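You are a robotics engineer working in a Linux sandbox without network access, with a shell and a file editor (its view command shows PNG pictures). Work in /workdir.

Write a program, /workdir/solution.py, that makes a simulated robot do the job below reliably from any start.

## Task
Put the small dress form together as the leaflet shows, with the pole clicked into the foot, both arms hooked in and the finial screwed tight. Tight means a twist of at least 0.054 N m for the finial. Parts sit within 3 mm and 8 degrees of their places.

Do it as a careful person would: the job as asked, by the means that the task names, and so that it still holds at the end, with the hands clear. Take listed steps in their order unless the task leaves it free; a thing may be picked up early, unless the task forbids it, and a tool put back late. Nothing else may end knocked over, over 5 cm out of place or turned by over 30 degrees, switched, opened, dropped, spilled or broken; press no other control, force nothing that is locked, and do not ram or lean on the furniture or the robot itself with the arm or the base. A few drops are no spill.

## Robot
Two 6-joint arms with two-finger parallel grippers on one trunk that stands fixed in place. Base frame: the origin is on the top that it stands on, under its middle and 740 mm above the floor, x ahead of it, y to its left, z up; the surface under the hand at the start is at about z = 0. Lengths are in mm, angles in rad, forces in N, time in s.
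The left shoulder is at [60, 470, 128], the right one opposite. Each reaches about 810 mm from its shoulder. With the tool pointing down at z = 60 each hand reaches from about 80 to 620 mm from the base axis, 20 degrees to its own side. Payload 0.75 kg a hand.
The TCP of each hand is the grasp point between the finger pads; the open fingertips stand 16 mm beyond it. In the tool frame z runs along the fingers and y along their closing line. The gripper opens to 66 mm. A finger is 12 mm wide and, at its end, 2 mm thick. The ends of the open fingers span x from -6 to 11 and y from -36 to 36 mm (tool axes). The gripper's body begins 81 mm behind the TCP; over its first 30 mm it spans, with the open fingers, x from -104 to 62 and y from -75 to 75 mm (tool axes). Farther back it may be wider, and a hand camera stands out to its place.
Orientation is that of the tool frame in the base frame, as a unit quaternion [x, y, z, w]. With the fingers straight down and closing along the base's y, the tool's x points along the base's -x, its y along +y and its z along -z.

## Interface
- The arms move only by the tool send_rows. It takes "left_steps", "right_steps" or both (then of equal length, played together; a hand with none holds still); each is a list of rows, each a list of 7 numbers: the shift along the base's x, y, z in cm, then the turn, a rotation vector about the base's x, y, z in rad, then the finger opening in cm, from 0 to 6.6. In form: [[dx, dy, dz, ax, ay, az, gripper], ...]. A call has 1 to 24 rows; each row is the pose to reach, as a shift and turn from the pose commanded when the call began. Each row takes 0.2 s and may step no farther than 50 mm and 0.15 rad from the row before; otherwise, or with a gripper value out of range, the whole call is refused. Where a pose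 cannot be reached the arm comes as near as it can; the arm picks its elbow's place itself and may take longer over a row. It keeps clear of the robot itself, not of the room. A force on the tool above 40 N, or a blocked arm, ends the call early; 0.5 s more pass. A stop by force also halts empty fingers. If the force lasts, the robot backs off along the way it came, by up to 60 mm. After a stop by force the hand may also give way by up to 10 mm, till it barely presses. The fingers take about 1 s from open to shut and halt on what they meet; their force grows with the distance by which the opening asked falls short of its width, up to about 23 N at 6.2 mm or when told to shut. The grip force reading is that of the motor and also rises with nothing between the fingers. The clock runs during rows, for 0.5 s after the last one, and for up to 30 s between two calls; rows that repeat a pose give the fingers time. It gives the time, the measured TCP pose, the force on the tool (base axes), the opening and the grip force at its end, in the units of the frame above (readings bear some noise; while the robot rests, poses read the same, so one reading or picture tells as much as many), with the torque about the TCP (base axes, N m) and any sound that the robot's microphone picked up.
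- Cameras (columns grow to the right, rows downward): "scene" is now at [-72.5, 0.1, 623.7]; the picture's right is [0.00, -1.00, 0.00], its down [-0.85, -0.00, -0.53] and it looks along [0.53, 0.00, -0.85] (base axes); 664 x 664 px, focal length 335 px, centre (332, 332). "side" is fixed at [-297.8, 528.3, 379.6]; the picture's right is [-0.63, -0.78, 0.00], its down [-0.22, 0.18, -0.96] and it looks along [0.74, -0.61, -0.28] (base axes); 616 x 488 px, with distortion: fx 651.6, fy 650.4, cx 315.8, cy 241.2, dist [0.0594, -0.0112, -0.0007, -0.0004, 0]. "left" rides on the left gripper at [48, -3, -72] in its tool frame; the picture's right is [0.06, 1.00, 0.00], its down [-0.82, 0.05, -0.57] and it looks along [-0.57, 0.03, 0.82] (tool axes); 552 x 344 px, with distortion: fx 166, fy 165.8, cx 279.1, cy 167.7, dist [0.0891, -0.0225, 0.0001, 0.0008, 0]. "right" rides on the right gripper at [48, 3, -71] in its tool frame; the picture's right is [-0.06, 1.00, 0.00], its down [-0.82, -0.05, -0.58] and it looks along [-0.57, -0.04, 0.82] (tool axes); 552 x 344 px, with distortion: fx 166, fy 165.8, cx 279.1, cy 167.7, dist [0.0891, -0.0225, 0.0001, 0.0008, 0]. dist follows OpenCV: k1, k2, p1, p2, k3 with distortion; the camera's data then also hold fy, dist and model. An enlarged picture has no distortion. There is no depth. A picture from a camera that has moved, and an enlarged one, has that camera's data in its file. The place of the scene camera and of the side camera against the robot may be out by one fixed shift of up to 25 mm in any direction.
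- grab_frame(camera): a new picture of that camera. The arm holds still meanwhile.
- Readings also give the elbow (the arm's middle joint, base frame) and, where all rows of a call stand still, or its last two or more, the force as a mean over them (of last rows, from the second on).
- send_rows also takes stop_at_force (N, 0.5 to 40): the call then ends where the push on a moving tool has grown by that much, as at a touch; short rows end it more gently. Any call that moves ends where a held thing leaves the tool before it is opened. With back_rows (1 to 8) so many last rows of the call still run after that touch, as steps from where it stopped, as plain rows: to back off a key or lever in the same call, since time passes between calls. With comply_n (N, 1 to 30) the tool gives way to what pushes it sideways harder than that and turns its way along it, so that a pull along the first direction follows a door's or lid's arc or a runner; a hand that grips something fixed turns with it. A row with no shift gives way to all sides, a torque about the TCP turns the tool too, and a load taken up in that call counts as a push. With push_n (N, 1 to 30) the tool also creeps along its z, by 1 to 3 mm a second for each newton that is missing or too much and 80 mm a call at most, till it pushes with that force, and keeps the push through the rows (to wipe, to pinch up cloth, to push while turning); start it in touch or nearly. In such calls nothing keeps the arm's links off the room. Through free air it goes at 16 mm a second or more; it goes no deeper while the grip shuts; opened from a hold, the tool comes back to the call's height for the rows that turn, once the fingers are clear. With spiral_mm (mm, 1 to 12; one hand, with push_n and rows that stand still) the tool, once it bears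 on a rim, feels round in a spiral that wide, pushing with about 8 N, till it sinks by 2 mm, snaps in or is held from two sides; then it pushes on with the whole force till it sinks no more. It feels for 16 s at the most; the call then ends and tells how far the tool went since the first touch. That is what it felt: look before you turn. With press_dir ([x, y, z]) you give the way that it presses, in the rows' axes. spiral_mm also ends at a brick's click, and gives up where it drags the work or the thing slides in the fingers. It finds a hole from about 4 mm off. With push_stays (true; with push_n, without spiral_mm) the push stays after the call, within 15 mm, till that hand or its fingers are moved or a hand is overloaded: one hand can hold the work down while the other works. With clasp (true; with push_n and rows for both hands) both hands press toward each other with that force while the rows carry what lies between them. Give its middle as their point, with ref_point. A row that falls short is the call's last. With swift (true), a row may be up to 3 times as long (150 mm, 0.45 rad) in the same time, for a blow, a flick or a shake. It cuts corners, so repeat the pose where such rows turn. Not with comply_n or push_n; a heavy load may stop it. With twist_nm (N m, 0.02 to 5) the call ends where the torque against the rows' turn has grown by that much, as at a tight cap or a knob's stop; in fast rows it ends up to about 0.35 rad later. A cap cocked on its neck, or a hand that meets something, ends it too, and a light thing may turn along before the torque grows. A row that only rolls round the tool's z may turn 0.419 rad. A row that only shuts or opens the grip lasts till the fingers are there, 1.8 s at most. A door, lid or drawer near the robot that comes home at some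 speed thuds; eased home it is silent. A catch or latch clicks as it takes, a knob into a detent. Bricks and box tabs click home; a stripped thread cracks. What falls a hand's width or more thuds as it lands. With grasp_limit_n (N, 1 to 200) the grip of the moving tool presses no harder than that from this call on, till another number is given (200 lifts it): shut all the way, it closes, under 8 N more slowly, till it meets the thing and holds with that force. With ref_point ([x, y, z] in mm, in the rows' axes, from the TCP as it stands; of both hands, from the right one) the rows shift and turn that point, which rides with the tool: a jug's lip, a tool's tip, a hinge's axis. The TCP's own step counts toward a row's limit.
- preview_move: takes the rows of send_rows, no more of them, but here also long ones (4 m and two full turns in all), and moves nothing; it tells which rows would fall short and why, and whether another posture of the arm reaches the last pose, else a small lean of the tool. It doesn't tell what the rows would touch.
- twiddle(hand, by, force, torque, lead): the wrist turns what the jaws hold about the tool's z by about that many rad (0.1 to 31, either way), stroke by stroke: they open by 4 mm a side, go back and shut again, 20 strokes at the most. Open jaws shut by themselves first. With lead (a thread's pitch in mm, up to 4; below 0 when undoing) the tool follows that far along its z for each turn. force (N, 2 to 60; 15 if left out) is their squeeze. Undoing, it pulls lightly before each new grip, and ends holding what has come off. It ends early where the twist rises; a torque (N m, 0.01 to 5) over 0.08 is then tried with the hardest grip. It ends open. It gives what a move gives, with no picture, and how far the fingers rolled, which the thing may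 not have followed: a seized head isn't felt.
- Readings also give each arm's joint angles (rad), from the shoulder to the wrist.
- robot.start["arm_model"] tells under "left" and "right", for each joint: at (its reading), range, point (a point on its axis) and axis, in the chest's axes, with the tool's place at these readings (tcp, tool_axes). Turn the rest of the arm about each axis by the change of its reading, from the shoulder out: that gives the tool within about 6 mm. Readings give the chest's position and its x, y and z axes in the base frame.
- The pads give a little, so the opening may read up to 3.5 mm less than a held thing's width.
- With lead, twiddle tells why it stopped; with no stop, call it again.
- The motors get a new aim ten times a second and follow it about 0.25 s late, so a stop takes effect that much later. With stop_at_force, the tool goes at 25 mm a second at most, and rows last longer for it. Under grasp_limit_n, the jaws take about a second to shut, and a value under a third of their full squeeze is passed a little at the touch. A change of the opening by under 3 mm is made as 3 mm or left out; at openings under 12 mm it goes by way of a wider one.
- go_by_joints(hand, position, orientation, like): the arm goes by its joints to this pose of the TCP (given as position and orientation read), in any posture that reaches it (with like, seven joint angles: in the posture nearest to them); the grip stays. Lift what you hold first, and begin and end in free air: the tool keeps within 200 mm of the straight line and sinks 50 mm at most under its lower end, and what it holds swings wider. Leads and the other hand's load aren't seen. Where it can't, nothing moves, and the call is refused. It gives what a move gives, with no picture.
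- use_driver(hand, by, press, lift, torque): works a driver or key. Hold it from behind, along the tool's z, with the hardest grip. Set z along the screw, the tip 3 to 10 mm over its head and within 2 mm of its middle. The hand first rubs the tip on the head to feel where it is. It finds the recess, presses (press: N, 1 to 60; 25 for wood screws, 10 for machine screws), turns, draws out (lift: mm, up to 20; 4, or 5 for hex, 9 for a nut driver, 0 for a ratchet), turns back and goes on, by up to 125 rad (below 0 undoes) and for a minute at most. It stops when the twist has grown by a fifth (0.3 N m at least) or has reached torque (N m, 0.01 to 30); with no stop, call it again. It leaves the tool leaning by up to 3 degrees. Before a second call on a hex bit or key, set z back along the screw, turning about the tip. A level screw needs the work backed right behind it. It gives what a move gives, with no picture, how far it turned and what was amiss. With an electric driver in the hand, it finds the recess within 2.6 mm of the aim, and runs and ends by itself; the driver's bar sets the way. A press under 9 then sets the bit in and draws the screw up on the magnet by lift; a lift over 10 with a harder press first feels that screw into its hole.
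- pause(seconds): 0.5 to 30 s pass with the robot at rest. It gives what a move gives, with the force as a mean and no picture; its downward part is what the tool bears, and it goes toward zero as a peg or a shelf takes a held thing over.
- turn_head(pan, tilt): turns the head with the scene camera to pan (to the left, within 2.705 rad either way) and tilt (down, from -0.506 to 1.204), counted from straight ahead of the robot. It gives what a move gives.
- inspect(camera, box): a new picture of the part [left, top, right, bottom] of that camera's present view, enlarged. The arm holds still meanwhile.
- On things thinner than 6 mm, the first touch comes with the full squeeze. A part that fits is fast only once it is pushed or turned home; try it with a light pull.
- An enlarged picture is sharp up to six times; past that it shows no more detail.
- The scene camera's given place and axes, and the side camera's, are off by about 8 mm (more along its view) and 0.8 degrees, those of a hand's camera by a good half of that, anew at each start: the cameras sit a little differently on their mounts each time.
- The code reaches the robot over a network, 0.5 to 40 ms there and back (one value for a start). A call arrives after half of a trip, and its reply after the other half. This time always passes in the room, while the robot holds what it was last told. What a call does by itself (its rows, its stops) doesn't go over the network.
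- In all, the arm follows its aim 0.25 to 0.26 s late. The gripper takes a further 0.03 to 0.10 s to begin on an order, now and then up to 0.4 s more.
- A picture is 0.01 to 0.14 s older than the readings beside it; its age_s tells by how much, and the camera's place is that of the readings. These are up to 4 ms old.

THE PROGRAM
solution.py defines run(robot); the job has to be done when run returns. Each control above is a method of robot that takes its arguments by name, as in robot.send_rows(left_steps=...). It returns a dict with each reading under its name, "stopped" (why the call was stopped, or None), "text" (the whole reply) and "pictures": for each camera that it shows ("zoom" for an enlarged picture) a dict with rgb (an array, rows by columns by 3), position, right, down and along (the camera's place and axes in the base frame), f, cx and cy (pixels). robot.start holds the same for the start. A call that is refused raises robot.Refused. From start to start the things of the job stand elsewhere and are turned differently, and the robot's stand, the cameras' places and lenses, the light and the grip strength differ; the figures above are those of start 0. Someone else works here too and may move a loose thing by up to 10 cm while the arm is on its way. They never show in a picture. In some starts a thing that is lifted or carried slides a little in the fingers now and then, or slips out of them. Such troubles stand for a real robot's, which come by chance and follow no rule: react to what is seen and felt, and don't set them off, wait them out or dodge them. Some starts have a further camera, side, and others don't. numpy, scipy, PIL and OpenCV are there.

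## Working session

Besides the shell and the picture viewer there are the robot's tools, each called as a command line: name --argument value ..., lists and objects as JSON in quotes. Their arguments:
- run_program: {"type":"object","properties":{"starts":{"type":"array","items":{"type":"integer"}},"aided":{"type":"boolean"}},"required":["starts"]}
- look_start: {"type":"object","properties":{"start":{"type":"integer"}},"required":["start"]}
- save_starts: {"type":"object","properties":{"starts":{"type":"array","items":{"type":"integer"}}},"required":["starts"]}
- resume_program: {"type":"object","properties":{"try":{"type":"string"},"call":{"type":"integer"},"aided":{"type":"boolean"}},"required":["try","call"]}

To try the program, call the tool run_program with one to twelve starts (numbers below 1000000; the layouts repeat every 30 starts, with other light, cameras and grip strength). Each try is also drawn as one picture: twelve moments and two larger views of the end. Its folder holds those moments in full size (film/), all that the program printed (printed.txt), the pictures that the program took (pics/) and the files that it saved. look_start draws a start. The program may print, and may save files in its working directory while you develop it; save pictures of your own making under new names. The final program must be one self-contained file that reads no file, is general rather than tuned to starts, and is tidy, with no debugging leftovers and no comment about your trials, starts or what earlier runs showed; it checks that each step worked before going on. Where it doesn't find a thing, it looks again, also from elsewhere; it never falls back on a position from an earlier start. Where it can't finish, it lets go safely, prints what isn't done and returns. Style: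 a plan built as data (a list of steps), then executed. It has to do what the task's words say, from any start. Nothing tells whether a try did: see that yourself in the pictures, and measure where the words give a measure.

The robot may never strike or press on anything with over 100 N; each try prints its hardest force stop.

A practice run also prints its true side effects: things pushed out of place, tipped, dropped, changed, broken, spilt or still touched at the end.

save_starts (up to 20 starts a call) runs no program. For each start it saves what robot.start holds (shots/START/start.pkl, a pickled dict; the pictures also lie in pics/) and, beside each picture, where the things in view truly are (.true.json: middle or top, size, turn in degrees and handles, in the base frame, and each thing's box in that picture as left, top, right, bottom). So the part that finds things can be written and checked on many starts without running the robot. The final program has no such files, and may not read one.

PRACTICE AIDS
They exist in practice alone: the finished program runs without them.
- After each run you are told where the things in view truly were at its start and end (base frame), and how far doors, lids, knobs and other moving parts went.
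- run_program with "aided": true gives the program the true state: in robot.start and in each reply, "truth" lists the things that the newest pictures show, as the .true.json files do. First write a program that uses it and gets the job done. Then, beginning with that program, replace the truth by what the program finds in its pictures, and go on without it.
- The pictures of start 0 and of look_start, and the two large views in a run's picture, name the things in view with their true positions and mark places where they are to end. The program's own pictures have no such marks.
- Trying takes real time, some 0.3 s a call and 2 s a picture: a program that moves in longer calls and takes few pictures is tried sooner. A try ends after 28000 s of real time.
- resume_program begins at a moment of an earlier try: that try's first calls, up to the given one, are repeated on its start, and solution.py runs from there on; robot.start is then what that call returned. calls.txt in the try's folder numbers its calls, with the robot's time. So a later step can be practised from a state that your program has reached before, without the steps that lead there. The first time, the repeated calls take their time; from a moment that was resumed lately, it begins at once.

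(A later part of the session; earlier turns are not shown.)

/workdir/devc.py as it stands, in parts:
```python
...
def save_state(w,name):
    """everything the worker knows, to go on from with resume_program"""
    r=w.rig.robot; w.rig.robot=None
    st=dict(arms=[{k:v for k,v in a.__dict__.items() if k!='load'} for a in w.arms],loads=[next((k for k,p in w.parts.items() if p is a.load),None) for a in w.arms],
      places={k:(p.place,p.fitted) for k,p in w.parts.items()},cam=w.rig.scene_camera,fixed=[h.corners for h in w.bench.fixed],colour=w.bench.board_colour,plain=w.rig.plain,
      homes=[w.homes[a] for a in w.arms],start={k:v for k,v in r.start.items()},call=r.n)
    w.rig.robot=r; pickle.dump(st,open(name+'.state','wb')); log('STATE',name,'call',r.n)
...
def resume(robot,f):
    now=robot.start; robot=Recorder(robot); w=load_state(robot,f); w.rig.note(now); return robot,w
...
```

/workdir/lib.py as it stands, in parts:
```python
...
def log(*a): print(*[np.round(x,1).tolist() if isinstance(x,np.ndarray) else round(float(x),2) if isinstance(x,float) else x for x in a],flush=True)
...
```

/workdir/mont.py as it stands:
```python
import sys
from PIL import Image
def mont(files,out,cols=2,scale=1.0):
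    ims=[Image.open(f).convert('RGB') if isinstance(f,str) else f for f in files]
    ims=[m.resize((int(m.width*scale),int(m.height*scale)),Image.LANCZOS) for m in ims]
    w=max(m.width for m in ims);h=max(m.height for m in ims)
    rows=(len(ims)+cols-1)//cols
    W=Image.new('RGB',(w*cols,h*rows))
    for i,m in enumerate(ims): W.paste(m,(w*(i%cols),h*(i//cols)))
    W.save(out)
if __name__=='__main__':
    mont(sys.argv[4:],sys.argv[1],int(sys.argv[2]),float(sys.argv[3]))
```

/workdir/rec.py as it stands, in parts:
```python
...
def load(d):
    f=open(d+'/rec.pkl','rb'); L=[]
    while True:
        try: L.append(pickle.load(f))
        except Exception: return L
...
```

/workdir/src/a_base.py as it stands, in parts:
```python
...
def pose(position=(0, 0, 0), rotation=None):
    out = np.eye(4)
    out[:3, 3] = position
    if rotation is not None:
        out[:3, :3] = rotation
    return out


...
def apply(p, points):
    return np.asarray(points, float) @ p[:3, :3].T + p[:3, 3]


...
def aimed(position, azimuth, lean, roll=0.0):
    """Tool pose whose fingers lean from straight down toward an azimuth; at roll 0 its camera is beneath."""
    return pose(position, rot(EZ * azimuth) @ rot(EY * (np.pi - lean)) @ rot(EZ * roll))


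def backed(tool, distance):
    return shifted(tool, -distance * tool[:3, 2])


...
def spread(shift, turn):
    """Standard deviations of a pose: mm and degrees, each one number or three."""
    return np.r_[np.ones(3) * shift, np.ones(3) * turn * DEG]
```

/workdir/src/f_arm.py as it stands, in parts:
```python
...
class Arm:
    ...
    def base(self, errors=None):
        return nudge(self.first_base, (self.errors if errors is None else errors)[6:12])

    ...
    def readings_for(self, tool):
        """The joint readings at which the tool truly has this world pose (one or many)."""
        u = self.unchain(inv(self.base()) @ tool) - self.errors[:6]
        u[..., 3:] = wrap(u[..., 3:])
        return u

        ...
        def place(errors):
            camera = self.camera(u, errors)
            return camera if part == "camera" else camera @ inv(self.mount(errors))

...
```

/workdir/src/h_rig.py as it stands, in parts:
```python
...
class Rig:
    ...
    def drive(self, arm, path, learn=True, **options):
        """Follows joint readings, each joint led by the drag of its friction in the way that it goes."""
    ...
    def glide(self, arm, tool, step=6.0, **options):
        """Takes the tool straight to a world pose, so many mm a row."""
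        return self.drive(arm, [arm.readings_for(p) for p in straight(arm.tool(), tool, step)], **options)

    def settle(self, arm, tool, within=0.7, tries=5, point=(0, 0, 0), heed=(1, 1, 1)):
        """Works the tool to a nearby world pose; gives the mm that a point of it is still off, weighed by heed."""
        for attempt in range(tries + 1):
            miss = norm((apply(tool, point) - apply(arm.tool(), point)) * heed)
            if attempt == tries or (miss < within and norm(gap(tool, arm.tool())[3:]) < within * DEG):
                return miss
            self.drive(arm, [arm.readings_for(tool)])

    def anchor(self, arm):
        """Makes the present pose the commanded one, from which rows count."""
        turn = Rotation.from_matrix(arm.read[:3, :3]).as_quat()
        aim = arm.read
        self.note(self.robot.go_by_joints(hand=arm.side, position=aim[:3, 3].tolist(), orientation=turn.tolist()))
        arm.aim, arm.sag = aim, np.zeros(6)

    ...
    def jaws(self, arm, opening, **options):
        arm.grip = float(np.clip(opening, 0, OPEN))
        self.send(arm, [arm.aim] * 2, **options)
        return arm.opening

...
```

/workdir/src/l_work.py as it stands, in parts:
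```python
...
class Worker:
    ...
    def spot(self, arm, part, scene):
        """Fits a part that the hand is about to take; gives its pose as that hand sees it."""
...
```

```bash
cd /workdir && cut -c1-190 runs/026_start0/printed.txt | head -45; tail -5 runs/026_start0/calls.txt | cut -c1-300
```

```text
spot finial 0.88 [-0.1, 0.2, 0.6, 0.3, -0.6, -0.6] [0.6, 1.2, -1.0]
[f1][('finial', [0.0, 0.0, 261.0], 0, -76.0), ('dress fo', [0.0, 0.0, 32.0], 0, -90.0)]
spot finial 0.83 [-0.0, -0.1, 0.1, -0.3, 0.0, 2.5] [1.9, -0.4, -0.4]
[f2]STATE grip call 662
spot finial 0.92 [1.0, 0.1, -0.6, 0.4, 0.1, -4.2] [0.9, -0.2, -0.5]
[f3]stroke 0 1.16 26.5 8.9 [('finial', [0.0, 0.0, 261.0], 0, -76.0), ('dress fo', [0.0, 0.0, 32.0], 0, -90.0)]
   15 None [0.2, 0.1, -0.4, 0.0, -0.2, -0.2] [12.0, 12.9, 8.0] [-0.23, 0.38, 0.1]  [('finial', [0.0, 0.0, 261.0], 0, -106.0), ('dress fo', [0.0, 0.0, 32.0], 0, -90.0)]
   -15 None [-0.4, -0.4, -0.2, -0.1, 0.1, -0.2] [-10.6, -20.2, -6.8] [0.42, -0.12, 0.12]  [('finial', [0.0, 0.0, 261.0], 0, -132.0), ('dress fo', [0.0, 0.0, 32.0], 0, -90.0)]
   -45 None [-0.2, 0.2, -0.2, -0.0, -0.1, -0.0] [-11.1, -22.9, -9.4] [0.37, -0.05, 0.26]  [('finial', [0.0, 0.0, 260.0], 0, -162.0), ('dress fo', [0.0, 0.0, 32.0], 0, -90.0)]
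spot finial 0.9 [0.3, 0.2, -0.3, 0.6, -0.2, -0.3] [0.8, -0.3, 0.1]
[f4]stroke 1 1.05 26.3 8.7 [('finial', [0.0, 0.0, 260.0], 0, -162.0), ('dress fo', [0.0, 0.0, 32.0], 0, -90.0)]
   15 None [0.2, 0.3, -0.1, -0.1, -0.1, 0.1] [12.9, 14.1, 11.1] [-0.32, 0.4, 0.09]  [('finial', [0.0, 0.0, 260.0], 0, 169.0), ('dress fo', [0.0, 0.0, 32.0], 0, -90.0)]
   -15 None [0.2, 0.1, 0.1, 0.0, -0.3, 0.2] [-8.6, -14.8, -9.0] [0.45, -0.07, 0.16]  [('finial', [0.0, 0.0, 260.0], 0, 139.0), ('dress fo', [0.0, 0.0, 32.0], 0, -90.0)]
   -45 None [0.3, 0.2, 0.1, 0.0, -0.2, 0.2] [-9.3, -22.1, -12.8] [0.38, -0.1, 0.26]  [('finial', [0.0, 0.0, 260.0], 0, 109.0), ('dress fo', [0.0, 0.0, 32.0], 0, -90.0)]
spot finial 0.92 [0.2, 0.1, -0.4, 0.5, -0.4, 0.0] [0.8, -0.4, -0.2]
[f5]stroke 2 0.63 26.3 9.0 [('finial', [0.0, 0.0, 260.0], 0, 109.0), ('dress fo', [0.0, 0.0, 32.0], 0, -90.0)]
   15 None [-0.2, 0.1, -0.3, -0.3, -0.1, -0.0] [13.9, 14.4, 13.2] [-0.3, 0.43, 0.1]  [('finial', [0.0, 1.0, 260.0], 0, 80.0), ('dress fo', [0.0, 0.0, 32.0], 0, -90.0)]
   -15 None [-0.1, 0.2, -0.3, -0.2, 0.1, -0.1] [-12.0, -18.6, -10.2] [0.46, -0.06, 0.13]  [('finial', [0.0, 0.0, 260.0], 0, 50.0), ('dress fo', [0.0, 0.0, 32.0], 0, -90.0)]
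   -45 None [-0.0, 0.3, -0.4, -0.2, -0.1, -0.1] [-10.4, -23.7, -13.3] [0.39, -0.11, 0.23]  [('finial', [0.0, 0.0, 260.0], 0, 20.0), ('dress fo', [0.0, 0.0, 32.0], 0, -90.0)]
spot finial 0.93 [-0.1, 0.2, -0.2, 1.0, 0.3, 2.1] [0.6, -0.6, 0.1]
[f6]stroke 3 0.58 26.3 8.9 [('finial', [0.0, 0.0, 260.0], 0, 20.0), ('dress fo', [0.0, 0.0, 32.0], 0, -90.0)]
   15 None [0.7, 0.9, -0.3, 0.0, -0.2, 0.1] [13.7, 16.3, 11.3] [-0.26, 0.43, 0.12]  [('finial', [0.0, 0.0, 260.0], 0, -10.0), ('dress fo', [0.0, 0.0, 32.0], 0, -90.0)]
   -15 None [1.0, 0.3, -0.2, -0.0, -0.2, -0.0] [-10.2, -19.0, -12.0] [0.46, -0.12, 0.17]  [('finial', [0.0, 0.0, 260.0], 0, -40.0), ('dress fo', [0.0, 0.0, 32.0], 0, -90.0)]
   -45 None [1.3, -0.1, -0.3, -0.1, -0.3, -0.1] [-9.3, -21.1, -14.6] [0.39, -0.14, 0.24]  [('finial', [0.0, 0.0, 260.0], 0, -70.0), ('dress fo', [0.0, 0.0, 32.0], 0, -90.0)]
spot finial 0.9 [0.1, -0.1, -0.3, -0.8, -0.3, -1.4] [0.6, -0.1, -0.1]
[f7]stroke 4 0.93 26.3 9.3 [('finial', [0.0, 0.0, 260.0], 0, -70.0), ('dress fo', [0.0, 0.0, 32.0], 0, -90.0)]
   15 None [0.4, 0.5, 0.2, -0.0, -0.2, 0.2] [14.2, 16.6, 12.4] [-0.29, 0.41, 0.07]  [('finial', [0.0, 0.0, 260.0], 0, -100.0), ('dress fo', [0.0, 0.0, 32.0], 0, -90.0)]
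   -15 None [0.3, 0.5, 0.2, 0.0, -0.2, 0.1] [-10.6, -19.5, -5.3] [0.44, -0.07, 0.13]  [('finial', [0.0, 0.0, 260.0], 0, -130.0), ('dress fo', [0.0, 0.0, 32.0], 0, -90.0)]
   -45 None [0.8, 0.2, 0.0, -0.1, -0.4, 0.0] [-9.8, -22.7, -7.0] [0.38, -0.11, 0.27]  [('finial', [0.0, 0.0, 259.0], 0, -160.0), ('dress fo', [0.0, 0.0, 32.0], 0, -90.0)]
spot finial 0.95 [-0.1, 0.1, -0.2, 0.5, 0.0, -0.4] [0.7, -0.4, -0.0]
[f8]stroke 5 0.83 26.3 9.1 [('finial', [0.0, 0.0, 259.0], 0, -160.0), ('dress fo', [0.0, 0.0, 32.0], 0, -90.0)]
   15 None [0.4, 0.2, 0.4, -0.0, 0.2, 0.1] [13.7, 14.8, 12.4] [-0.28, 0.44, 0.06]  [('finial', [0.0, 0.0, 259.0], 0, 170.0), ('dress fo', [0.0, 0.0, 32.0], 0, -90.0)]
   -15 None [0.7, -0.1, 0.4, -0.2, 0.1, 0.1] [-11.3, -19.6, -11.3] [0.38, -0.1, 0.14]  [('finial', [0.0, 0.0, 259.0], 0, 140.0), ('dress fo', [0.0, 0.0, 32.0], 0, -90.0)]
   -45 None [0.6, 0.2, 0.5, 0.0, -0.3, 0.2] [-11.8, -23.5, -13.7] [0.31, -0.05, 0.28]  [('finial', [0.0, 0.0, 259.0], 0, 110.0), ('dress fo', [0.0, 0.0, 32.0], 0, -90.0)]
spot finial 0.93 [0.1, -0.1, -0.3, -0.3, -0.0, 0.8] [0.7, -0.5, 0.1]
[f9]stroke 6 0.47 26.3 9.1 [('finial', [0.0, 0.0, 259.0], 0, 110.0), ('dress fo', [0.0, 0.0, 32.0], 0, -90.0)]
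   15 None [0.5, 1.1, -0.7, -0.0, 0.1, 0.3] [15.0, 16.5, 11.4] [-0.29, 0.35, 0.11]  [('finial', [0.0, 0.0, 259.0], 0, 80.0), ('dress fo', [0.0, 0.0, 32.0], 0, -90.0)]
   -15 None [1.0, 0.6, -0.5, -0.0, -0.1, -0.0] [-10.7, -18.3, -10.7] [0.43, -0.09, 0.16]  [('finial', [0.0, 0.0, 259.0], 0, 50.0), ('dress fo', [0.0, 0.0, 32.0], 0, -90.0)]
   -45 None [1.4, 0.3, -0.4, -0.1, -0.1, 0.0] [-9.7, -23.9, -14.0] [0.4, -0.05, 0.2]  [('finial', [0.0, 0.0, 259.0], 0, 20.0), ('dress fo', [0.0, 0.0, 32.0], 0, -90.0)]
spot finial 0.92 [0.0, -0.0, -0.3, -0.2, -0.0, -0.1] [0.6, -0.2, -0.1]
[f10]stroke 7 0.68 26.3 9.1 [('finial', [0.0, 0.0, 259.0], 0, 20.0), ('dress fo', [0.0, 0.0, 32.0], 0, -90.0)]
   15 None [0.2, 0.8, -0.2, -0.2, 0.3, 0.4] [12.7, 14.7, 12.2] [-0.31, 0.43, 0.06]  [('finial', [0.0, 1.0, 259.0], 0, -10.0), ('dress fo', [0.0, 0.0, 32.0], 0, -90.0)]
   -15 None [-0.1, 0.1, 0.0, -0.1, -0.0, -0.0] [-12.0, -19.7, -6.5] [0.43, -0.06, 0.16]  [('finial', [0.0, 1.0, 259.0], 0, -40.0), ('dress fo', [0.0, 0.0, 32.0], 0, -90.0)]
   -45 None [0.3, 0.6, -0.1, -0.2, 0.1, -0.1] [-12.2, -23.9, -8.6] [0.39, -0.01, 0.23]  [('finial', [0.0, 1.0, 259.0], 0, -70.0), ('dress fo', [0.0, 0.0, 32.0], 0, -90.0)]
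clock: 974.9
733 966.2 s send_rows
734 968.0 s send_rows
735 969.6 s send_rows
736 970.8 s send_rows
737 974.9 s send_rows
```

```bash
cd /workdir && cat > exp12.py <<'EOF'
exec(open('/workdir/lib.py').read()); exec(open('/workdir/devc.py').read())
def run(robot):
    robot,w=resume(robot,'026_start0/eight'); foot=np.array((380,-40,0))
    part,pole=w.parts['finial'],w.parts['pole']; rig=w.rig; arm=w.arms[1]
    d=part.place[:3,3]-apply(arm.base(),arm.shoulder); az0=np.arctan2(d[1],d[0])
    def tool(az): return aimed(part.place[:3,3]+13*EZ,az0+az*DEG,30*DEG)@pose((-3.5,0,-9))
    def T(): return [(t['centre'][2],t['yaw'],t['tilt']) for n in('finial','shoulder','foot') for t in robot.last.get('truth',[]) if n in t['name']]
    for n in range(30):
        if n%2==0: w.spot(arm,part,True)
        if n%4==0: save_state(w,'s%d'%n)
        left=rig.settle(arm,tool(45),1,4)
        o=rig.jaws(arm,0,grasp_limit_n=8)
        y0=T()[0][1]
        st=rig.drive(arm,[arm.readings_for(tool(x)) for x in np.arange(40,-46,-5)],learn=False,twist_nm=.08)
        y1=T()[0][1]
        log('stroke',n,part.place[2,3],st,gap(arm.tool(),tool(-45))/spread(1,1),robot.last['right_torque'],rig.heard,T(),(y0-y1)%360)
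        if abs((y0-y1)%360-90)>12 and part.place[2,3]<242.5: break
        rig.jaws(arm,39)
        rig.drive(arm,[arm.readings_for(tool(x)) for x in np.arange(-40,46,5)])
    print(robot.last['text'])
    save_state(w,'end')
EOF
cp exp12.py solution.py
```

```text
(no output)
```

resume_program --try "026_start0" --call 737 --aided true

```text
start 0: the program ran to its end; ended at 1370 s after 217 calls; force stops 0; side effects: form finial is still touched; picture: runs/027_start0/film.png
truly, at the start (base frame, mm): wooden stem middle [264.0, -187.0, 24.0], turned -42.0 degrees; hip block middle [299.0, 101.0, 28.0], turned -6.0 degrees; waist block middle [415.0, -185.0, 23.0], turned -173.0 degrees; chest block middle [374.0, -325.0, 26.0], turned -173.0 degrees; shoulder block middle [427.0, 264.0, 23.0], turned -36.0 degrees; neck block middle [147.0, -103.0, 11.0], turned -35.0 degrees; neck plate middle [258.0, 272.0, 14.0], turned -148.0 degrees; padded arm middle [280.0, -42.0, 17.0], turned 0.0 degrees; padded arm middle [466.0, -38.0, 17.0], turned -180.0 degrees; square pole middle [485.0, 95.0, 123.0], turned -90.0 degrees; finial middle [418.0, 115.0, 22.0], turned -101.0 degrees; dress form foot middle [380.0, -40.0, 32.0], turned -90.0 degrees; brown project board middle [470.0, -40.0, 19.0], turned -90.0 degrees; leaflet middle [634.0, -40.0, 142.0], turned -90.0 degrees
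truly, at the end (base frame, mm): wooden stem middle [380.0, -39.0, 69.0], turned 89.0 degrees; hip block middle [381.0, -39.0, 103.0], turned -90.0 degrees; waist block middle [380.0, -39.0, 136.0], turned -91.0 degrees; chest block middle [380.0, -39.0, 166.0], turned -90.0 degrees; shoulder block middle [380.0, -39.0, 197.0], turned 91.0 degrees; neck block middle [380.0, -39.0, 221.0], turned -90.0 degrees; neck plate middle [380.0, -39.0, 237.0], turned 90.0 degrees; padded arm middle [380.0, 2.0, 163.0], turned 91.0 degrees; padded arm middle [381.0, -80.0, 163.0], turned -89.0 degrees; square pole middle [380.0, -39.0, 138.0], turned 180.0 degrees; finial middle [380.0, -39.0, 255.0], turned -106.0 degrees; dress form foot middle [380.0, -39.0, 32.0], turned -90.0 degrees; brown project board middle [470.0, -40.0, 19.0], turned -90.0 degrees; leaflet middle [634.0, -40.0, 142.0], turned -90.0 degrees
, 91.0, 0), (32.0, -90.0, 0)] 0.0
spot finial 0.9 [0.5, 0.0, -0.2, 0.1, -0.5, -2.4] [0.9, -0.5, 0.3]
[f11]STATE s20 call 901
stroke 20 242.73 stopped in row 4 (right hand): the torque grew by the amount asked; the commanded pose is now the measured one [1.3, 1.4, -1.3, -0.7, -0.3, 77.5] [0.24, -0.36, -0.22]  [(255.0, -106.0, 0), (197.0, 91.0, 0), (32.0, -90.0, 0)] 0.0
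stroke 21 242.73 None [-0.9, 0.5, 2.2, -1.7, -1.7, 0.5] [0.13, 0.02, 0.21]  [(255.0, -106.0, 0), (197.0, 91.0, 0), (32.0, -90.0, 0)] 0.0
spot finial 0.85 [0.2, 0.1, -0.1, 0.2, 0.1, 1.4] [0.6, -0.5, 0.3]
[f12]stroke 22 242.58 stopped in row 4 (right hand): the torque grew by the amount asked; the commanded pose is now the measured one [0.6, -0.2, 0.6, -0.5, -0.7, 77.4] [0.27, -0.31, -0.12]  [(255.0, -106.0, 0), (197.0, 91.0, 0), (32.0, -90.0, 0)] 0.0
stroke 23 242.58 None [-0.0, 0.4, 2.2, -1.7, -1.5, 0.7] [0.32, -0.08, 0.3]  [(255.0, -106.0, 0), (197.0, 91.0, 0), (32.0, -90.0, 0)] 0.0
spot finial 0.91 [-0.2, -0.1, -0.1, -0.3, 1.1, -4.1] [0.5, -0.6, 0.4]
[f13]STATE s24 call 934
stroke 24 242.52 None [-1.0, 0.4, 0.4, -1.8, -1.6, 0.6] [0.29, -0.05, 0.32]  [(255.0, -106.0, 0), (197.0, 91.0, 0), (32.0, -90.0, 0)] 0.0
stroke 25 242.52 stopped in row 4 (right hand): the torque grew by the amount asked; the commanded pose is now the measured one [1.0, -0.2, -0.3, -0.5, -0.1, 77.7] [0.24, -0.35, -0.16]  [(255.0, -106.0, 0), (197.0, 91.0, 0), (32.0, -90.0, 0)] 0.0
spot finial 0.89 [0.2, 0.0, -0.1, 0.1, -0.5, 1.0] [0.4, -0.5, 0.3]
[f14]stroke 26 242.42 None [-0.3, 0.6, 2.3, -1.7, -1.7, 0.9] [0.27, -0.02, 0.3]  [(255.0, -106.0, 0), (197.0, 91.0, 0), (32.0, -90.0, 0)] 0.0
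clock: 1369.7
left_position: [226.0, 403.6, 331.4]
left_orientation: [-0.005, 1.0, -0.001, 0.004]
left_contact_force: [-1.3, 0.1, 1.1]
left_torque: [0.0, -0.02, 0.03]
left_gripper_width: 37.7
left_finger_force: 0.2
left_joint angles: [0.382, -0.531, 0.0, 1.71, -0.002, 1.953, 0.391]
left_elbow: [-33.0, 507.0, 416.7]
right_position: [385.0, -41.8, 269.4]
right_orientation: [-0.077, 0.953, -0.031, 0.291]
right_contact_force: [-10.5, -25.0, -14.6]
right_torque: [0.27, -0.02, 0.3]
right_gripper_width: 26.5
right_finger_force: 6.8
right_joint angles: [1.112, 0.469, 0.0, 0.878, -0.532, 1.527, 0.901]
right_elbow: [143.9, -300.9, 369.0]
right joints allow a turn about the tool's z of: [2.094, -3.84]
chest position: [0.1, -0.1, 128.0]
chest axes: [[1.0, 0.0, 0.0], [0.0, 1.0, 0.0], [0.0, 0.0, 1.0]]
head pan, tilt: [-0.002, 0.998]
STATE end call 954
```

```bash
cd /workdir && grep -a stroke runs/027_start0/printed.txt | sed 's/(right hand): the torque grew by the amount asked; the commanded pose is now the measured one//' | cut -c1-200; ls runs/027_start0 | tail -20
```

```text
stroke 0 246.63 None [0.5, -0.0, 0.1, 0.2, -0.2, 0.2] [0.38, -0.16, 0.23]  [(258.0, -160.0, 0), (197.0, 91.0, 0), (32.0, -90.0, 0)] 89.0
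stroke 1 246.63 None [0.8, 0.3, -0.4, 0.1, -0.1, 0.0] [0.33, -0.09, 0.26]  [(258.0, 110.0, 0), (197.0, 91.0, 0), (32.0, -90.0, 0)] 90.0
[f2]stroke 2 246.29 None [1.2, 0.4, -0.7, -0.1, -0.0, 0.0] [0.27, -0.12, 0.26]  [(258.0, 20.0, 0), (197.0, 91.0, 0), (32.0, -90.0, 0)] 90.0
stroke 3 246.29 None [-0.2, -0.4, 1.9, 0.3, -0.5, 0.3] [0.37, -0.12, 0.28]  [(258.0, -70.0, 0), (197.0, 91.0, 0), (32.0, -90.0, 0)] 89.0
stroke 4 245.77 stopped in row 6  [0.9, -1.3, -0.6, -0.4, 0.0, 70.6] [0.21, -0.33, -0.13]  [(258.0, -90.0, 0), (197.0, 91.0, 0), (32.0, -90.0, 0)] 20.0
stroke 5 245.77 None [0.9, 0.8, 2.4, -1.4, -1.8, 0.8] [0.41, -0.11, 0.29]  [(257.0, 178.0, 0), (197.0, 91.0, 0), (32.0, -90.0, 0)] 91.0
[f4]stroke 6 245.47 None [1.3, 0.9, 1.8, -1.2, -1.5, 0.8] [0.38, -0.08, 0.19]  [(257.0, 88.0, 0), (197.0, 91.0, 0), (32.0, -90.0, 0)] 90.0
stroke 7 245.47 None [0.5, 0.6, 1.6, -1.4, -1.7, 0.7] [0.36, -0.13, 0.28]  [(257.0, -2.0, 0), (197.0, 91.0, 0), (32.0, -90.0, 0)] 89.0
stroke 8 245.22 None [0.1, 0.5, 1.7, -1.2, -1.4, 0.9] [0.35, -0.07, 0.24]  [(257.0, -92.0, 0), (197.0, 91.0, 0), (32.0, -90.0, 0)] 89.0
stroke 9 245.22 None [0.9, 0.7, 3.0, -1.2, -1.5, 0.7] [0.34, -0.1, 0.22]  [(256.0, 178.0, 0), (197.0, 91.0, 0), (32.0, -90.0, 0)] 90.0
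[f6]stroke 10 244.76 stopped in row 6  [0.6, -1.5, -0.7, -0.6, -0.2, 69.9] [0.31, -0.34, -0.12]  [(256.0, 156.0, 0), (197.0, 91.0, 0), (32.0, -90.0, 0)] 22.0
stroke 11 244.76 None [2.2, 0.6, 3.1, -1.2, -1.7, 0.9] [0.34, -0.13, 0.25]  [(256.0, 66.0, 0), (197.0, 91.0, 0), (32.0, -90.0, 0)] 90.0
stroke 12 244.44 None [1.5, 0.7, 2.9, -1.2, -1.9, 0.6] [0.28, -0.1, 0.26]  [(256.0, -24.0, 0), (197.0, 91.0, 0), (32.0, -90.0, 0)] 90.0
stroke 13 244.44 None [2.2, 1.0, 2.3, -1.4, -1.8, 0.8] [0.32, -0.11, 0.25]  [(256.0, -115.0, 0), (197.0, 91.0, 0), (32.0, -90.0, 0)] 90.0
[f8]stroke 14 243.9 None [0.9, 1.6, 0.5, -1.6, -1.7, 0.7] [0.34, -0.07, 0.24]  [(256.0, 156.0, 0), (197.0, 91.0, 0), (32.0, -90.0, 0)] 88.0
stroke 15 243.9 None [0.7, 1.1, -0.9, -1.5, -1.4, 0.6] [0.35, -0.05, 0.21]  [(255.0, 66.0, 0), (197.0, 91.0, 0), (32.0, -90.0, 0)] 89.0
stroke 16 243.32 None [0.7, 0.8, 3.2, -1.0, -2.0, 0.7] [0.33, -0.13, 0.26]  [(255.0, -24.0, 0), (197.0, 91.0, 0), (32.0, -90.0, 0)] 89.0
stroke 17 243.32 None [0.9, 0.8, 5.4, -0.9, -2.1, 0.9] [0.28, -0.08, 0.23]  [(255.0, -95.0, 0), (197.0, 91.0, 0), (32.0, -90.0, 0)] 69.0
[f10]stroke 18 242.96 None [-0.5, 0.4, 4.3, -1.7, -1.6, 0.9] [0.32, -0.09, 0.33]  [(255.0, -106.0, 0), (197.0, 91.0, 0), (32.0, -90.0, 0)] 11.0
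stroke 19 242.96 stopped in row 4  [1.4, 0.9, 2.0, -0.3, -0.9, 77.7] [0.27, -0.3, -0.13]  [(255.0, -106.0, 0), (197.0, 91.0, 0), (32.0, -90.0, 0)] 0.0
stroke 20 242.73 stopped in row 4  [1.3, 1.4, -1.3, -0.7, -0.3, 77.5] [0.24, -0.36, -0.22]  [(255.0, -106.0, 0), (197.0, 91.0, 0), (32.0, -90.0, 0)] 0.0
stroke 21 242.73 None [-0.9, 0.5, 2.2, -1.7, -1.7, 0.5] [0.13, 0.02, 0.21]  [(255.0, -106.0, 0), (197.0, 91.0, 0), (32.0, -90.0, 0)] 0.0
[f12]stroke 22 242.58 stopped in row 4  [0.6, -0.2, 0.6, -0.5, -0.7, 77.4] [0.27, -0.31, -0.12]  [(255.0, -106.0, 0), (197.0, 91.0, 0), (32.0, -90.0, 0)] 0.0
stroke 23 242.58 None [-0.0, 0.4, 2.2, -1.7, -1.5, 0.7] [0.32, -0.08, 0.3]  [(255.0, -106.0, 0), (197.0, 91.0, 0), (32.0, -90.0, 0)] 0.0
stroke 24 242.52 None [-1.0, 0.4, 0.4, -1.8, -1.6, 0.6] [0.29, -0.05, 0.32]  [(255.0, -106.0, 0), (197.0, 91.0, 0), (32.0, -90.0, 0)] 0.0
stroke 25 242.52 stopped in row 4  [1.0, -0.2, -0.3, -0.5, -0.1, 77.7] [0.24, -0.35, -0.16]  [(255.0, -106.0, 0), (197.0, 91.0, 0), (32.0, -90.0, 0)] 0.0
[f14]stroke 26 242.42 None [-0.3, 0.6, 2.3, -1.7, -1.7, 0.9] [0.27, -0.02, 0.3]  [(255.0, -106.0, 0), (197.0, 91.0, 0), (32.0, -90.0, 0)] 0.0
fit006.jpg
fit007.jpg
fit008.jpg
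fit009.jpg
fit010.jpg
fit011.jpg
fit012.jpg
fit013.jpg
fit014.jpg
pics
printed.txt
rec.pkl
s0.state
s12.state
s16.state
s20.state
s24.state
s4.state
s8.state
solution.py
```

```bash
cd /workdir && cat > exp13.py <<'EOF'
exec(open('/workdir/lib.py').read()); exec(open('/workdir/devc.py').read())
def run(robot):
    robot,w=resume(robot,'027_start0/end'); foot=np.array((380,-40,0))
    part,pole=w.parts['finial'],w.parts['pole']; rig=w.rig; arm=w.arms[1]
    d=part.place[:3,3]-apply(arm.base(),arm.shoulder); az0=np.arctan2(d[1],d[0])
    def tool(az): return aimed(part.place[:3,3]+13*EZ,az0+az*DEG,30*DEG)@pose((-3.5,0,-9))
    def T(): return [(t['centre'][2],t['yaw'],t['tilt']) for n in('finial','shoulder','foot') for t in robot.last.get('truth',[]) if n in t['name']]
    rig.jaws(arm,39); rig.glide(arm,backed(arm.tool(),50)); rig.anchor(arm)
    w.go(arm,arm.readings_for(backed(tool(45),STANDOFF))); w.spot(arm,part,True); rig.glide(arm,tool(45),4)
    save_state(w,'snug')
    for F in (0,0,6,6,8,8,10,10,12,12,14,14,17,17,20,20,200,200):
        left=rig.settle(arm,tool(45),1,4)
        o=rig.jaws(arm,0,grasp_limit_n=F) if F else 0
        tq=[]; ys=[]
        for a in range(45,-45,-15):
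            st=rig.drive(arm,[arm.readings_for(tool(x)) for x in np.arange(a-5,a-16,-5)],learn=False)
            tq.append(robot.last['right_torque'][2]); ys.append(T()[0][1])
        log('F',F,robot.last['right_finger_force'],o,st,gap(arm.tool(),tool(-45))/spread(1,1),tq,round(np.mean(tq[1:]),3),ys,rig.heard,T())
        rig.jaws(arm,39)
        rig.drive(arm,[arm.readings_for(tool(x)) for x in np.arange(-40,46,5)])
        if rig.heard and 'crack' in rig.heard: break
    w.spot(arm,part,True)
EOF
cp exp13.py solution.py
```

```text
(no output)
```

resume_program --try "027_start0" --call 954 --aided true

```text
start 0: the program ran to its end; ended at 1635 s after 182 calls; force stops 0; side effects: none; picture: runs/028_start0/film.png
truly, at the start (base frame, mm): wooden stem middle [264.0, -187.0, 24.0], turned -42.0 degrees; hip block middle [299.0, 101.0, 28.0], turned -6.0 degrees; waist block middle [415.0, -185.0, 23.0], turned -173.0 degrees; chest block middle [374.0, -325.0, 26.0], turned -173.0 degrees; shoulder block middle [427.0, 264.0, 23.0], turned -36.0 degrees; neck block middle [147.0, -103.0, 11.0], turned -35.0 degrees; neck plate middle [258.0, 272.0, 14.0], turned -148.0 degrees; padded arm middle [280.0, -42.0, 17.0], turned 0.0 degrees; padded arm middle [466.0, -38.0, 17.0], turned -180.0 degrees; square pole middle [485.0, 95.0, 123.0], turned -90.0 degrees; finial middle [418.0, 115.0, 22.0], turned -101.0 degrees; dress form foot middle [380.0, -40.0, 32.0], turned -90.0 degrees; brown project board middle [470.0, -40.0, 19.0], turned -90.0 degrees; leaflet middle [634.0, -40.0, 142.0], turned -90.0 degrees
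truly, at the end (base frame, mm): wooden stem middle [381.0, -40.0, 69.0], turned 87.0 degrees; hip block middle [382.0, -41.0, 103.0], turned -93.0 degrees; waist block middle [381.0, -41.0, 136.0], turned -93.0 degrees; chest block middle [382.0, -41.0, 166.0], turned -93.0 degrees; shoulder block middle [381.0, -41.0, 197.0], turned 89.0 degrees; neck block middle [381.0, -41.0, 221.0], turned -93.0 degrees; neck plate middle [381.0, -41.0, 237.0], turned 87.0 degrees; padded arm middle [382.0, 0.0, 163.0], turned 89.0 degrees; padded arm middle [381.0, -82.0, 163.0], turned -91.0 degrees; finial middle [381.0, -41.0, 255.0], turned -108.0 degrees; dress form foot middle [381.0, -41.0, 32.0], turned -93.0 degrees; brown project board middle [470.0, -40.0, 19.0], turned -90.0 degrees; leaflet middle [634.0, -40.0, 142.0], turned -90.0 degrees
0)]
F 10 8.9 26.5 None [-1.2, 0.2, -0.9, -0.2, -0.1, 0.5] [0.28, 0.12, 0.08, 0.25, 0.2, 0.33] 0.2 [-106.0, -106.0, -106.0, -106.0, -106.0, -106.0]  [(255.0, -106.0, 0), (197.0, 91.0, 0), (32.0, -90.0, 0)]
F 10 8.7 26.5 None [-0.7, 0.4, -1.1, -0.2, -0.1, 0.6] [0.22, 0.14, 0.1, 0.27, 0.25, 0.32] 0.22 [-106.0, -106.0, -106.0, -106.0, -106.0, -106.0]  [(255.0, -106.0, 0), (197.0, 91.0, 0), (32.0, -90.0, 0)]
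F 12 11.3 26.3 None [-0.1, 0.3, -1.0, -0.1, 0.0, 0.7] [0.3, 0.1, 0.14, 0.29, 0.21, 0.4] 0.23 [-106.0, -106.0, -106.0, -106.0, -106.0, -106.0]  [(255.0, -106.0, 0), (197.0, 91.0, 0), (32.0, -90.0, 0)]
F 12 10.6 26.3 None [0.1, 0.4, -0.9, -0.2, 0.2, 0.4] [0.31, 0.14, 0.14, 0.3, 0.29, 0.35] 0.24 [-106.0, -106.0, -106.0, -106.0, -106.0, -106.0]  [(255.0, -106.0, 0), (197.0, 91.0, 0), (32.0, -91.0, 0)]
F 14 13.3 26.3 None [0.8, 0.6, -0.6, -0.2, 0.1, 0.4] [0.34, 0.12, 0.12, 0.34, 0.27, 0.38] 0.25 [-106.0, -106.0, -106.0, -106.0, -106.0, -106.0]  [(255.0, -106.0, 0), (197.0, 91.0, 0), (32.0, -91.0, 0)]
F 14 13.4 26.3 None [-0.2, 0.3, -1.3, -0.3, 0.0, 0.5] [0.35, 0.16, 0.14, 0.33, 0.27, 0.33] 0.25 [-106.0, -106.0, -106.0, -106.0, -106.0, -106.0]  [(255.0, -106.0, 0), (197.0, 91.0, 0), (32.0, -91.0, 0)]
F 17 13.6 26.3 None [-0.5, 0.2, -1.2, -0.2, 0.2, 0.5] [0.34, 0.13, 0.15, 0.31, 0.28, 0.38] 0.25 [-106.0, -106.0, -106.0, -106.0, -106.0, -106.0]  [(255.0, -106.0, 0), (197.0, 91.0, 0), (32.0, -91.0, 0)]
F 17 13.5 26.3 None [0.0, 0.5, -1.0, -0.4, 0.1, 0.7] [0.36, 0.16, 0.16, 0.31, 0.26, 0.36] 0.25 [-106.0, -106.0, -106.0, -106.0, -106.0, -106.0]  [(255.0, -106.0, 0), (197.0, 91.0, 0), (32.0, -91.0, 0)]
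F 20 17.9 26.0 None [-0.3, 0.2, -0.6, -0.3, 0.2, 0.7] [0.39, 0.17, 0.13, 0.39, 0.29, 0.41] 0.28 [-106.0, -106.0, -106.0, -106.0, -106.0, -106.0]  [(255.0, -106.0, 0), (197.0, 91.0, 0), (32.0, -91.0, 0)]
F 20 17.3 26.0 None [-0.7, 0.1, -0.9, -0.1, 0.1, 0.7] [0.39, 0.17, 0.18, 0.35, 0.28, 0.38] 0.27 [-106.0, -106.0, -106.0, -106.0, -106.0, -106.0]  [(255.0, -106.0, 0), (197.0, 91.0, 0), (32.0, -91.0, 0)]
F 200 23.1 26.0 None [-0.6, 0.3, -0.6, -0.4, 0.1, 1.1] [0.39, 0.18, 0.25, 0.44, 0.24, 0.41] 0.3 [-106.0, -106.0, -106.0, -106.0, -106.0, -106.0]  [(255.0, -106.0, 0), (197.0, 91.0, 0), (32.0, -91.0, 0)]
F 200 23.5 26.0 None [1.5, -0.8, -0.7, -0.6, 0.1, 0.7] [0.4, 0.18, 0.17, 0.39, 0.32, 0.44] 0.3 [-106.0, -106.0, -106.0, -108.0, -108.0, -108.0]  [(255.0, -108.0, 0), (197.0, 89.0, 0), (32.0, -93.0, 0)]
spot finial 0.89 [1.4, -1.1, -0.2, 1.3, 0.7, 1.1] [1.0, -0.5, 0.0]
[f2]
```

```bash
cd /workdir && cut -c1-140 runs/028_start0/printed.txt | head -22; ls runs/028_start0/pics | tail -4
```

```text
spot finial 0.85 [-1.0, -0.5, 0.6, -2.7, -0.4, -4.8] [1.5, -0.4, 0.3]
[f1]STATE snug call 962
F 0 0.1 0 None [0.3, -0.6, 1.4, 0.1, 0.2, 0.2] [0.17, 0.09, 0.03, 0.14, 0.19, 0.23] 0.14 [-106.0, -106.0, -106.0, -106.0, -106.0, -106.0]  [
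F 0 0.1 0 None [-1.3, -0.3, -0.1, 0.1, -0.0, 0.1] [0.15, 0.08, -0.01, 0.06, 0.21, 0.21] 0.11 [-106.0, -106.0, -106.0, -106.0, -106.0, -106.0
F 6 4.8 26.8 None [-1.6, 0.3, -0.4, 0.1, 0.1, 0.4] [0.19, 0.11, 0.05, 0.23, 0.19, 0.25] 0.17 [-106.0, -106.0, -106.0, -106.0, -106.0, -106.0
F 6 5.0 26.5 None [-0.8, 0.5, -1.7, -0.3, 0.2, 0.5] [0.22, 0.11, 0.1, 0.19, 0.24, 0.3] 0.19 [-106.0, -106.0, -106.0, -106.0, -106.0, -106.0]
F 8 7.5 26.5 None [-1.0, 0.2, -1.4, -0.3, 0.1, 0.4] [0.18, 0.14, 0.14, 0.22, 0.24, 0.31] 0.21 [-106.0, -106.0, -106.0, -106.0, -106.0, -106.
F 8 7.2 26.5 None [-1.2, 0.3, 0.2, 0.0, -0.1, 0.4] [0.25, 0.12, 0.11, 0.2, 0.23, 0.31] 0.19 [-106.0, -106.0, -106.0, -106.0, -106.0, -106.0]
F 10 8.9 26.5 None [-1.2, 0.2, -0.9, -0.2, -0.1, 0.5] [0.28, 0.12, 0.08, 0.25, 0.2, 0.33] 0.2 [-106.0, -106.0, -106.0, -106.0, -106.0, -106.
F 10 8.7 26.5 None [-0.7, 0.4, -1.1, -0.2, -0.1, 0.6] [0.22, 0.14, 0.1, 0.27, 0.25, 0.32] 0.22 [-106.0, -106.0, -106.0, -106.0, -106.0, -106
F 12 11.3 26.3 None [-0.1, 0.3, -1.0, -0.1, 0.0, 0.7] [0.3, 0.1, 0.14, 0.29, 0.21, 0.4] 0.23 [-106.0, -106.0, -106.0, -106.0, -106.0, -106.0
F 12 10.6 26.3 None [0.1, 0.4, -0.9, -0.2, 0.2, 0.4] [0.31, 0.14, 0.14, 0.3, 0.29, 0.35] 0.24 [-106.0, -106.0, -106.0, -106.0, -106.0, -106.
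F 14 13.3 26.3 None [0.8, 0.6, -0.6, -0.2, 0.1, 0.4] [0.34, 0.12, 0.12, 0.34, 0.27, 0.38] 0.25 [-106.0, -106.0, -106.0, -106.0, -106.0, -106
F 14 13.4 26.3 None [-0.2, 0.3, -1.3, -0.3, 0.0, 0.5] [0.35, 0.16, 0.14, 0.33, 0.27, 0.33] 0.25 [-106.0, -106.0, -106.0, -106.0, -106.0, -10
F 17 13.6 26.3 None [-0.5, 0.2, -1.2, -0.2, 0.2, 0.5] [0.34, 0.13, 0.15, 0.31, 0.28, 0.38] 0.25 [-106.0, -106.0, -106.0, -106.0, -106.0, -10
F 17 13.5 26.3 None [0.0, 0.5, -1.0, -0.4, 0.1, 0.7] [0.36, 0.16, 0.16, 0.31, 0.26, 0.36] 0.25 [-106.0, -106.0, -106.0, -106.0, -106.0, -106
F 20 17.9 26.0 None [-0.3, 0.2, -0.6, -0.3, 0.2, 0.7] [0.39, 0.17, 0.13, 0.39, 0.29, 0.41] 0.28 [-106.0, -106.0, -106.0, -106.0, -106.0, -10
F 20 17.3 26.0 None [-0.7, 0.1, -0.9, -0.1, 0.1, 0.7] [0.39, 0.17, 0.18, 0.35, 0.28, 0.38] 0.27 [-106.0, -106.0, -106.0, -106.0, -106.0, -10
F 200 23.1 26.0 None [-0.6, 0.3, -0.6, -0.4, 0.1, 1.1] [0.39, 0.18, 0.25, 0.44, 0.24, 0.41] 0.3 [-106.0, -106.0, -106.0, -106.0, -106.0, -10
F 200 23.5 26.0 None [1.5, -0.8, -0.7, -0.6, 0.1, 0.7] [0.4, 0.18, 0.17, 0.39, 0.32, 0.44] 0.3 [-106.0, -106.0, -106.0, -108.0, -108.0, -108
spot finial 0.89 [1.4, -1.1, -0.2, 1.3, 0.7, 1.1] [1.0, -0.5, 0.0]
[f2]
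1207_zoom.json
1207_zoom.png
1208_zoom.json
1208_zoom.png
```

View /workdir/runs/028_start0/fit002.jpg

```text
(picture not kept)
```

```bash
cd /workdir && python - <<'EOF'
from rec import *
L=load('runs/028_start0')
for t in L[-1][2]['truth']: print(t)
L=load('runs/025_start0')
for t in L[-1][2]['truth']:
    if 'finial' in t['name'] or 'plate' in t['name'] or 'pole' in t['name']: print(t)
EOF
python - <<'EOF'
from PIL import Image
im=Image.open('/workdir/runs/028_start0/film.png'); print(im.size)
EOF
```

```text
{'name': 'wooden stem', 'centre': [381.0, -40.0, 69.0], 'size': [32.0, 32.0, 30.0], 'yaw': 87.0, 'tilt': 0, 'foot_top_z': [54.0, 84.0]}
{'name': 'hip block', 'centre': [382.0, -41.0, 103.0], 'size': [84.0, 58.0, 38.0], 'yaw': -93.0, 'tilt': 0, 'foot_top_z': [84.0, 122.0]}
{'name': 'waist block', 'centre': [381.0, -41.0, 136.0], 'size': [78.0, 54.0, 27.0], 'yaw': -93.0, 'tilt': 0, 'foot_top_z': [122.0, 149.0]}
{'name': 'chest block', 'centre': [382.0, -41.0, 166.0], 'size': [80.0, 56.0, 34.0], 'yaw': -93.0, 'tilt': 0, 'foot_top_z': [149.0, 183.0]}
{'name': 'shoulder block', 'centre': [381.0, -41.0, 197.0], 'size': [88.0, 56.0, 27.0], 'yaw': 89.0, 'tilt': 0, 'foot_top_z': [183.0, 210.0]}
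{'name': 'neck block', 'centre': [381.0, -41.0, 221.0], 'size': [33.0, 31.0, 22.0], 'yaw': -93.0, 'tilt': 0, 'foot_top_z': [210.0, 232.0]}
{'name': 'neck plate', 'centre': [381.0, -41.0, 237.0], 'size': [27.0, 27.0, 9.0], 'yaw': 87.0, 'tilt': 0, 'foot_top_z': [232.0, 241.0]}
{'name': 'padded arm', 'centre': [382.0, 0.0, 163.0], 'size': [43.0, 19.0, 111.0], 'yaw': 89.0, 'tilt': 3, 'foot_top_z': [106.0, 219.0]}
{'name': 'padded arm', 'centre': [381.0, -82.0, 163.0], 'size': [43.0, 19.0, 111.0], 'yaw': -91.0, 'tilt': 3, 'foot_top_z': [106.0, 219.0]}
{'name': 'finial', 'centre': [381.0, -41.0, 255.0], 'size': [27.0, 27.0, 25.0], 'yaw': -108.0, 'tilt': 0, 'foot_top_z': [242.0, 267.0]}
{'name': 'dress form foot', 'centre': [381.0, -41.0, 32.0], 'size': [132.0, 132.0, 45.0], 'yaw': -93.0, 'tilt': 0, 'foot_top_z': [9.0, 54.0]}
{'name': 'brown project board', 'centre': [470.0, -40.0, 19.0], 'size': [700.0, 520.0, 37.0], 'yaw': -90.0, 'tilt': 0, 'foot_top_z': [0.0, 37.0]}
{'name': 'leaflet', 'centre': [634.0, -40.0, 142.0], 'size': [420.0, 193.0, 265.0], 'yaw': -90.0, 'tilt': 0, 'foot_top_z': [9.0, 274.0]}
{'name': 'neck plate', 'centre': [380.0, -40.0, 237.0], 'size': [27.0, 27.0, 9.0], 'yaw': 91.0, 'tilt': 0, 'foot_top_z': [232.0, 241.0]}
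{'name': 'square pole', 'centre': [380.0, -40.0, 138.0], 'size': [9.0, 9.0, 228.0], 'yaw': 180.0, 'tilt': 0, 'foot_top_z': [24.0, 253.0]}
{'name': 'finial', 'centre': [380.0, -40.0, 261.0], 'size': [27.0, 27.0, 25.0], 'yaw': -76.0, 'tilt': 0, 'foot_top_z': [248.0, 273.0]}
(1280, 1000)
```

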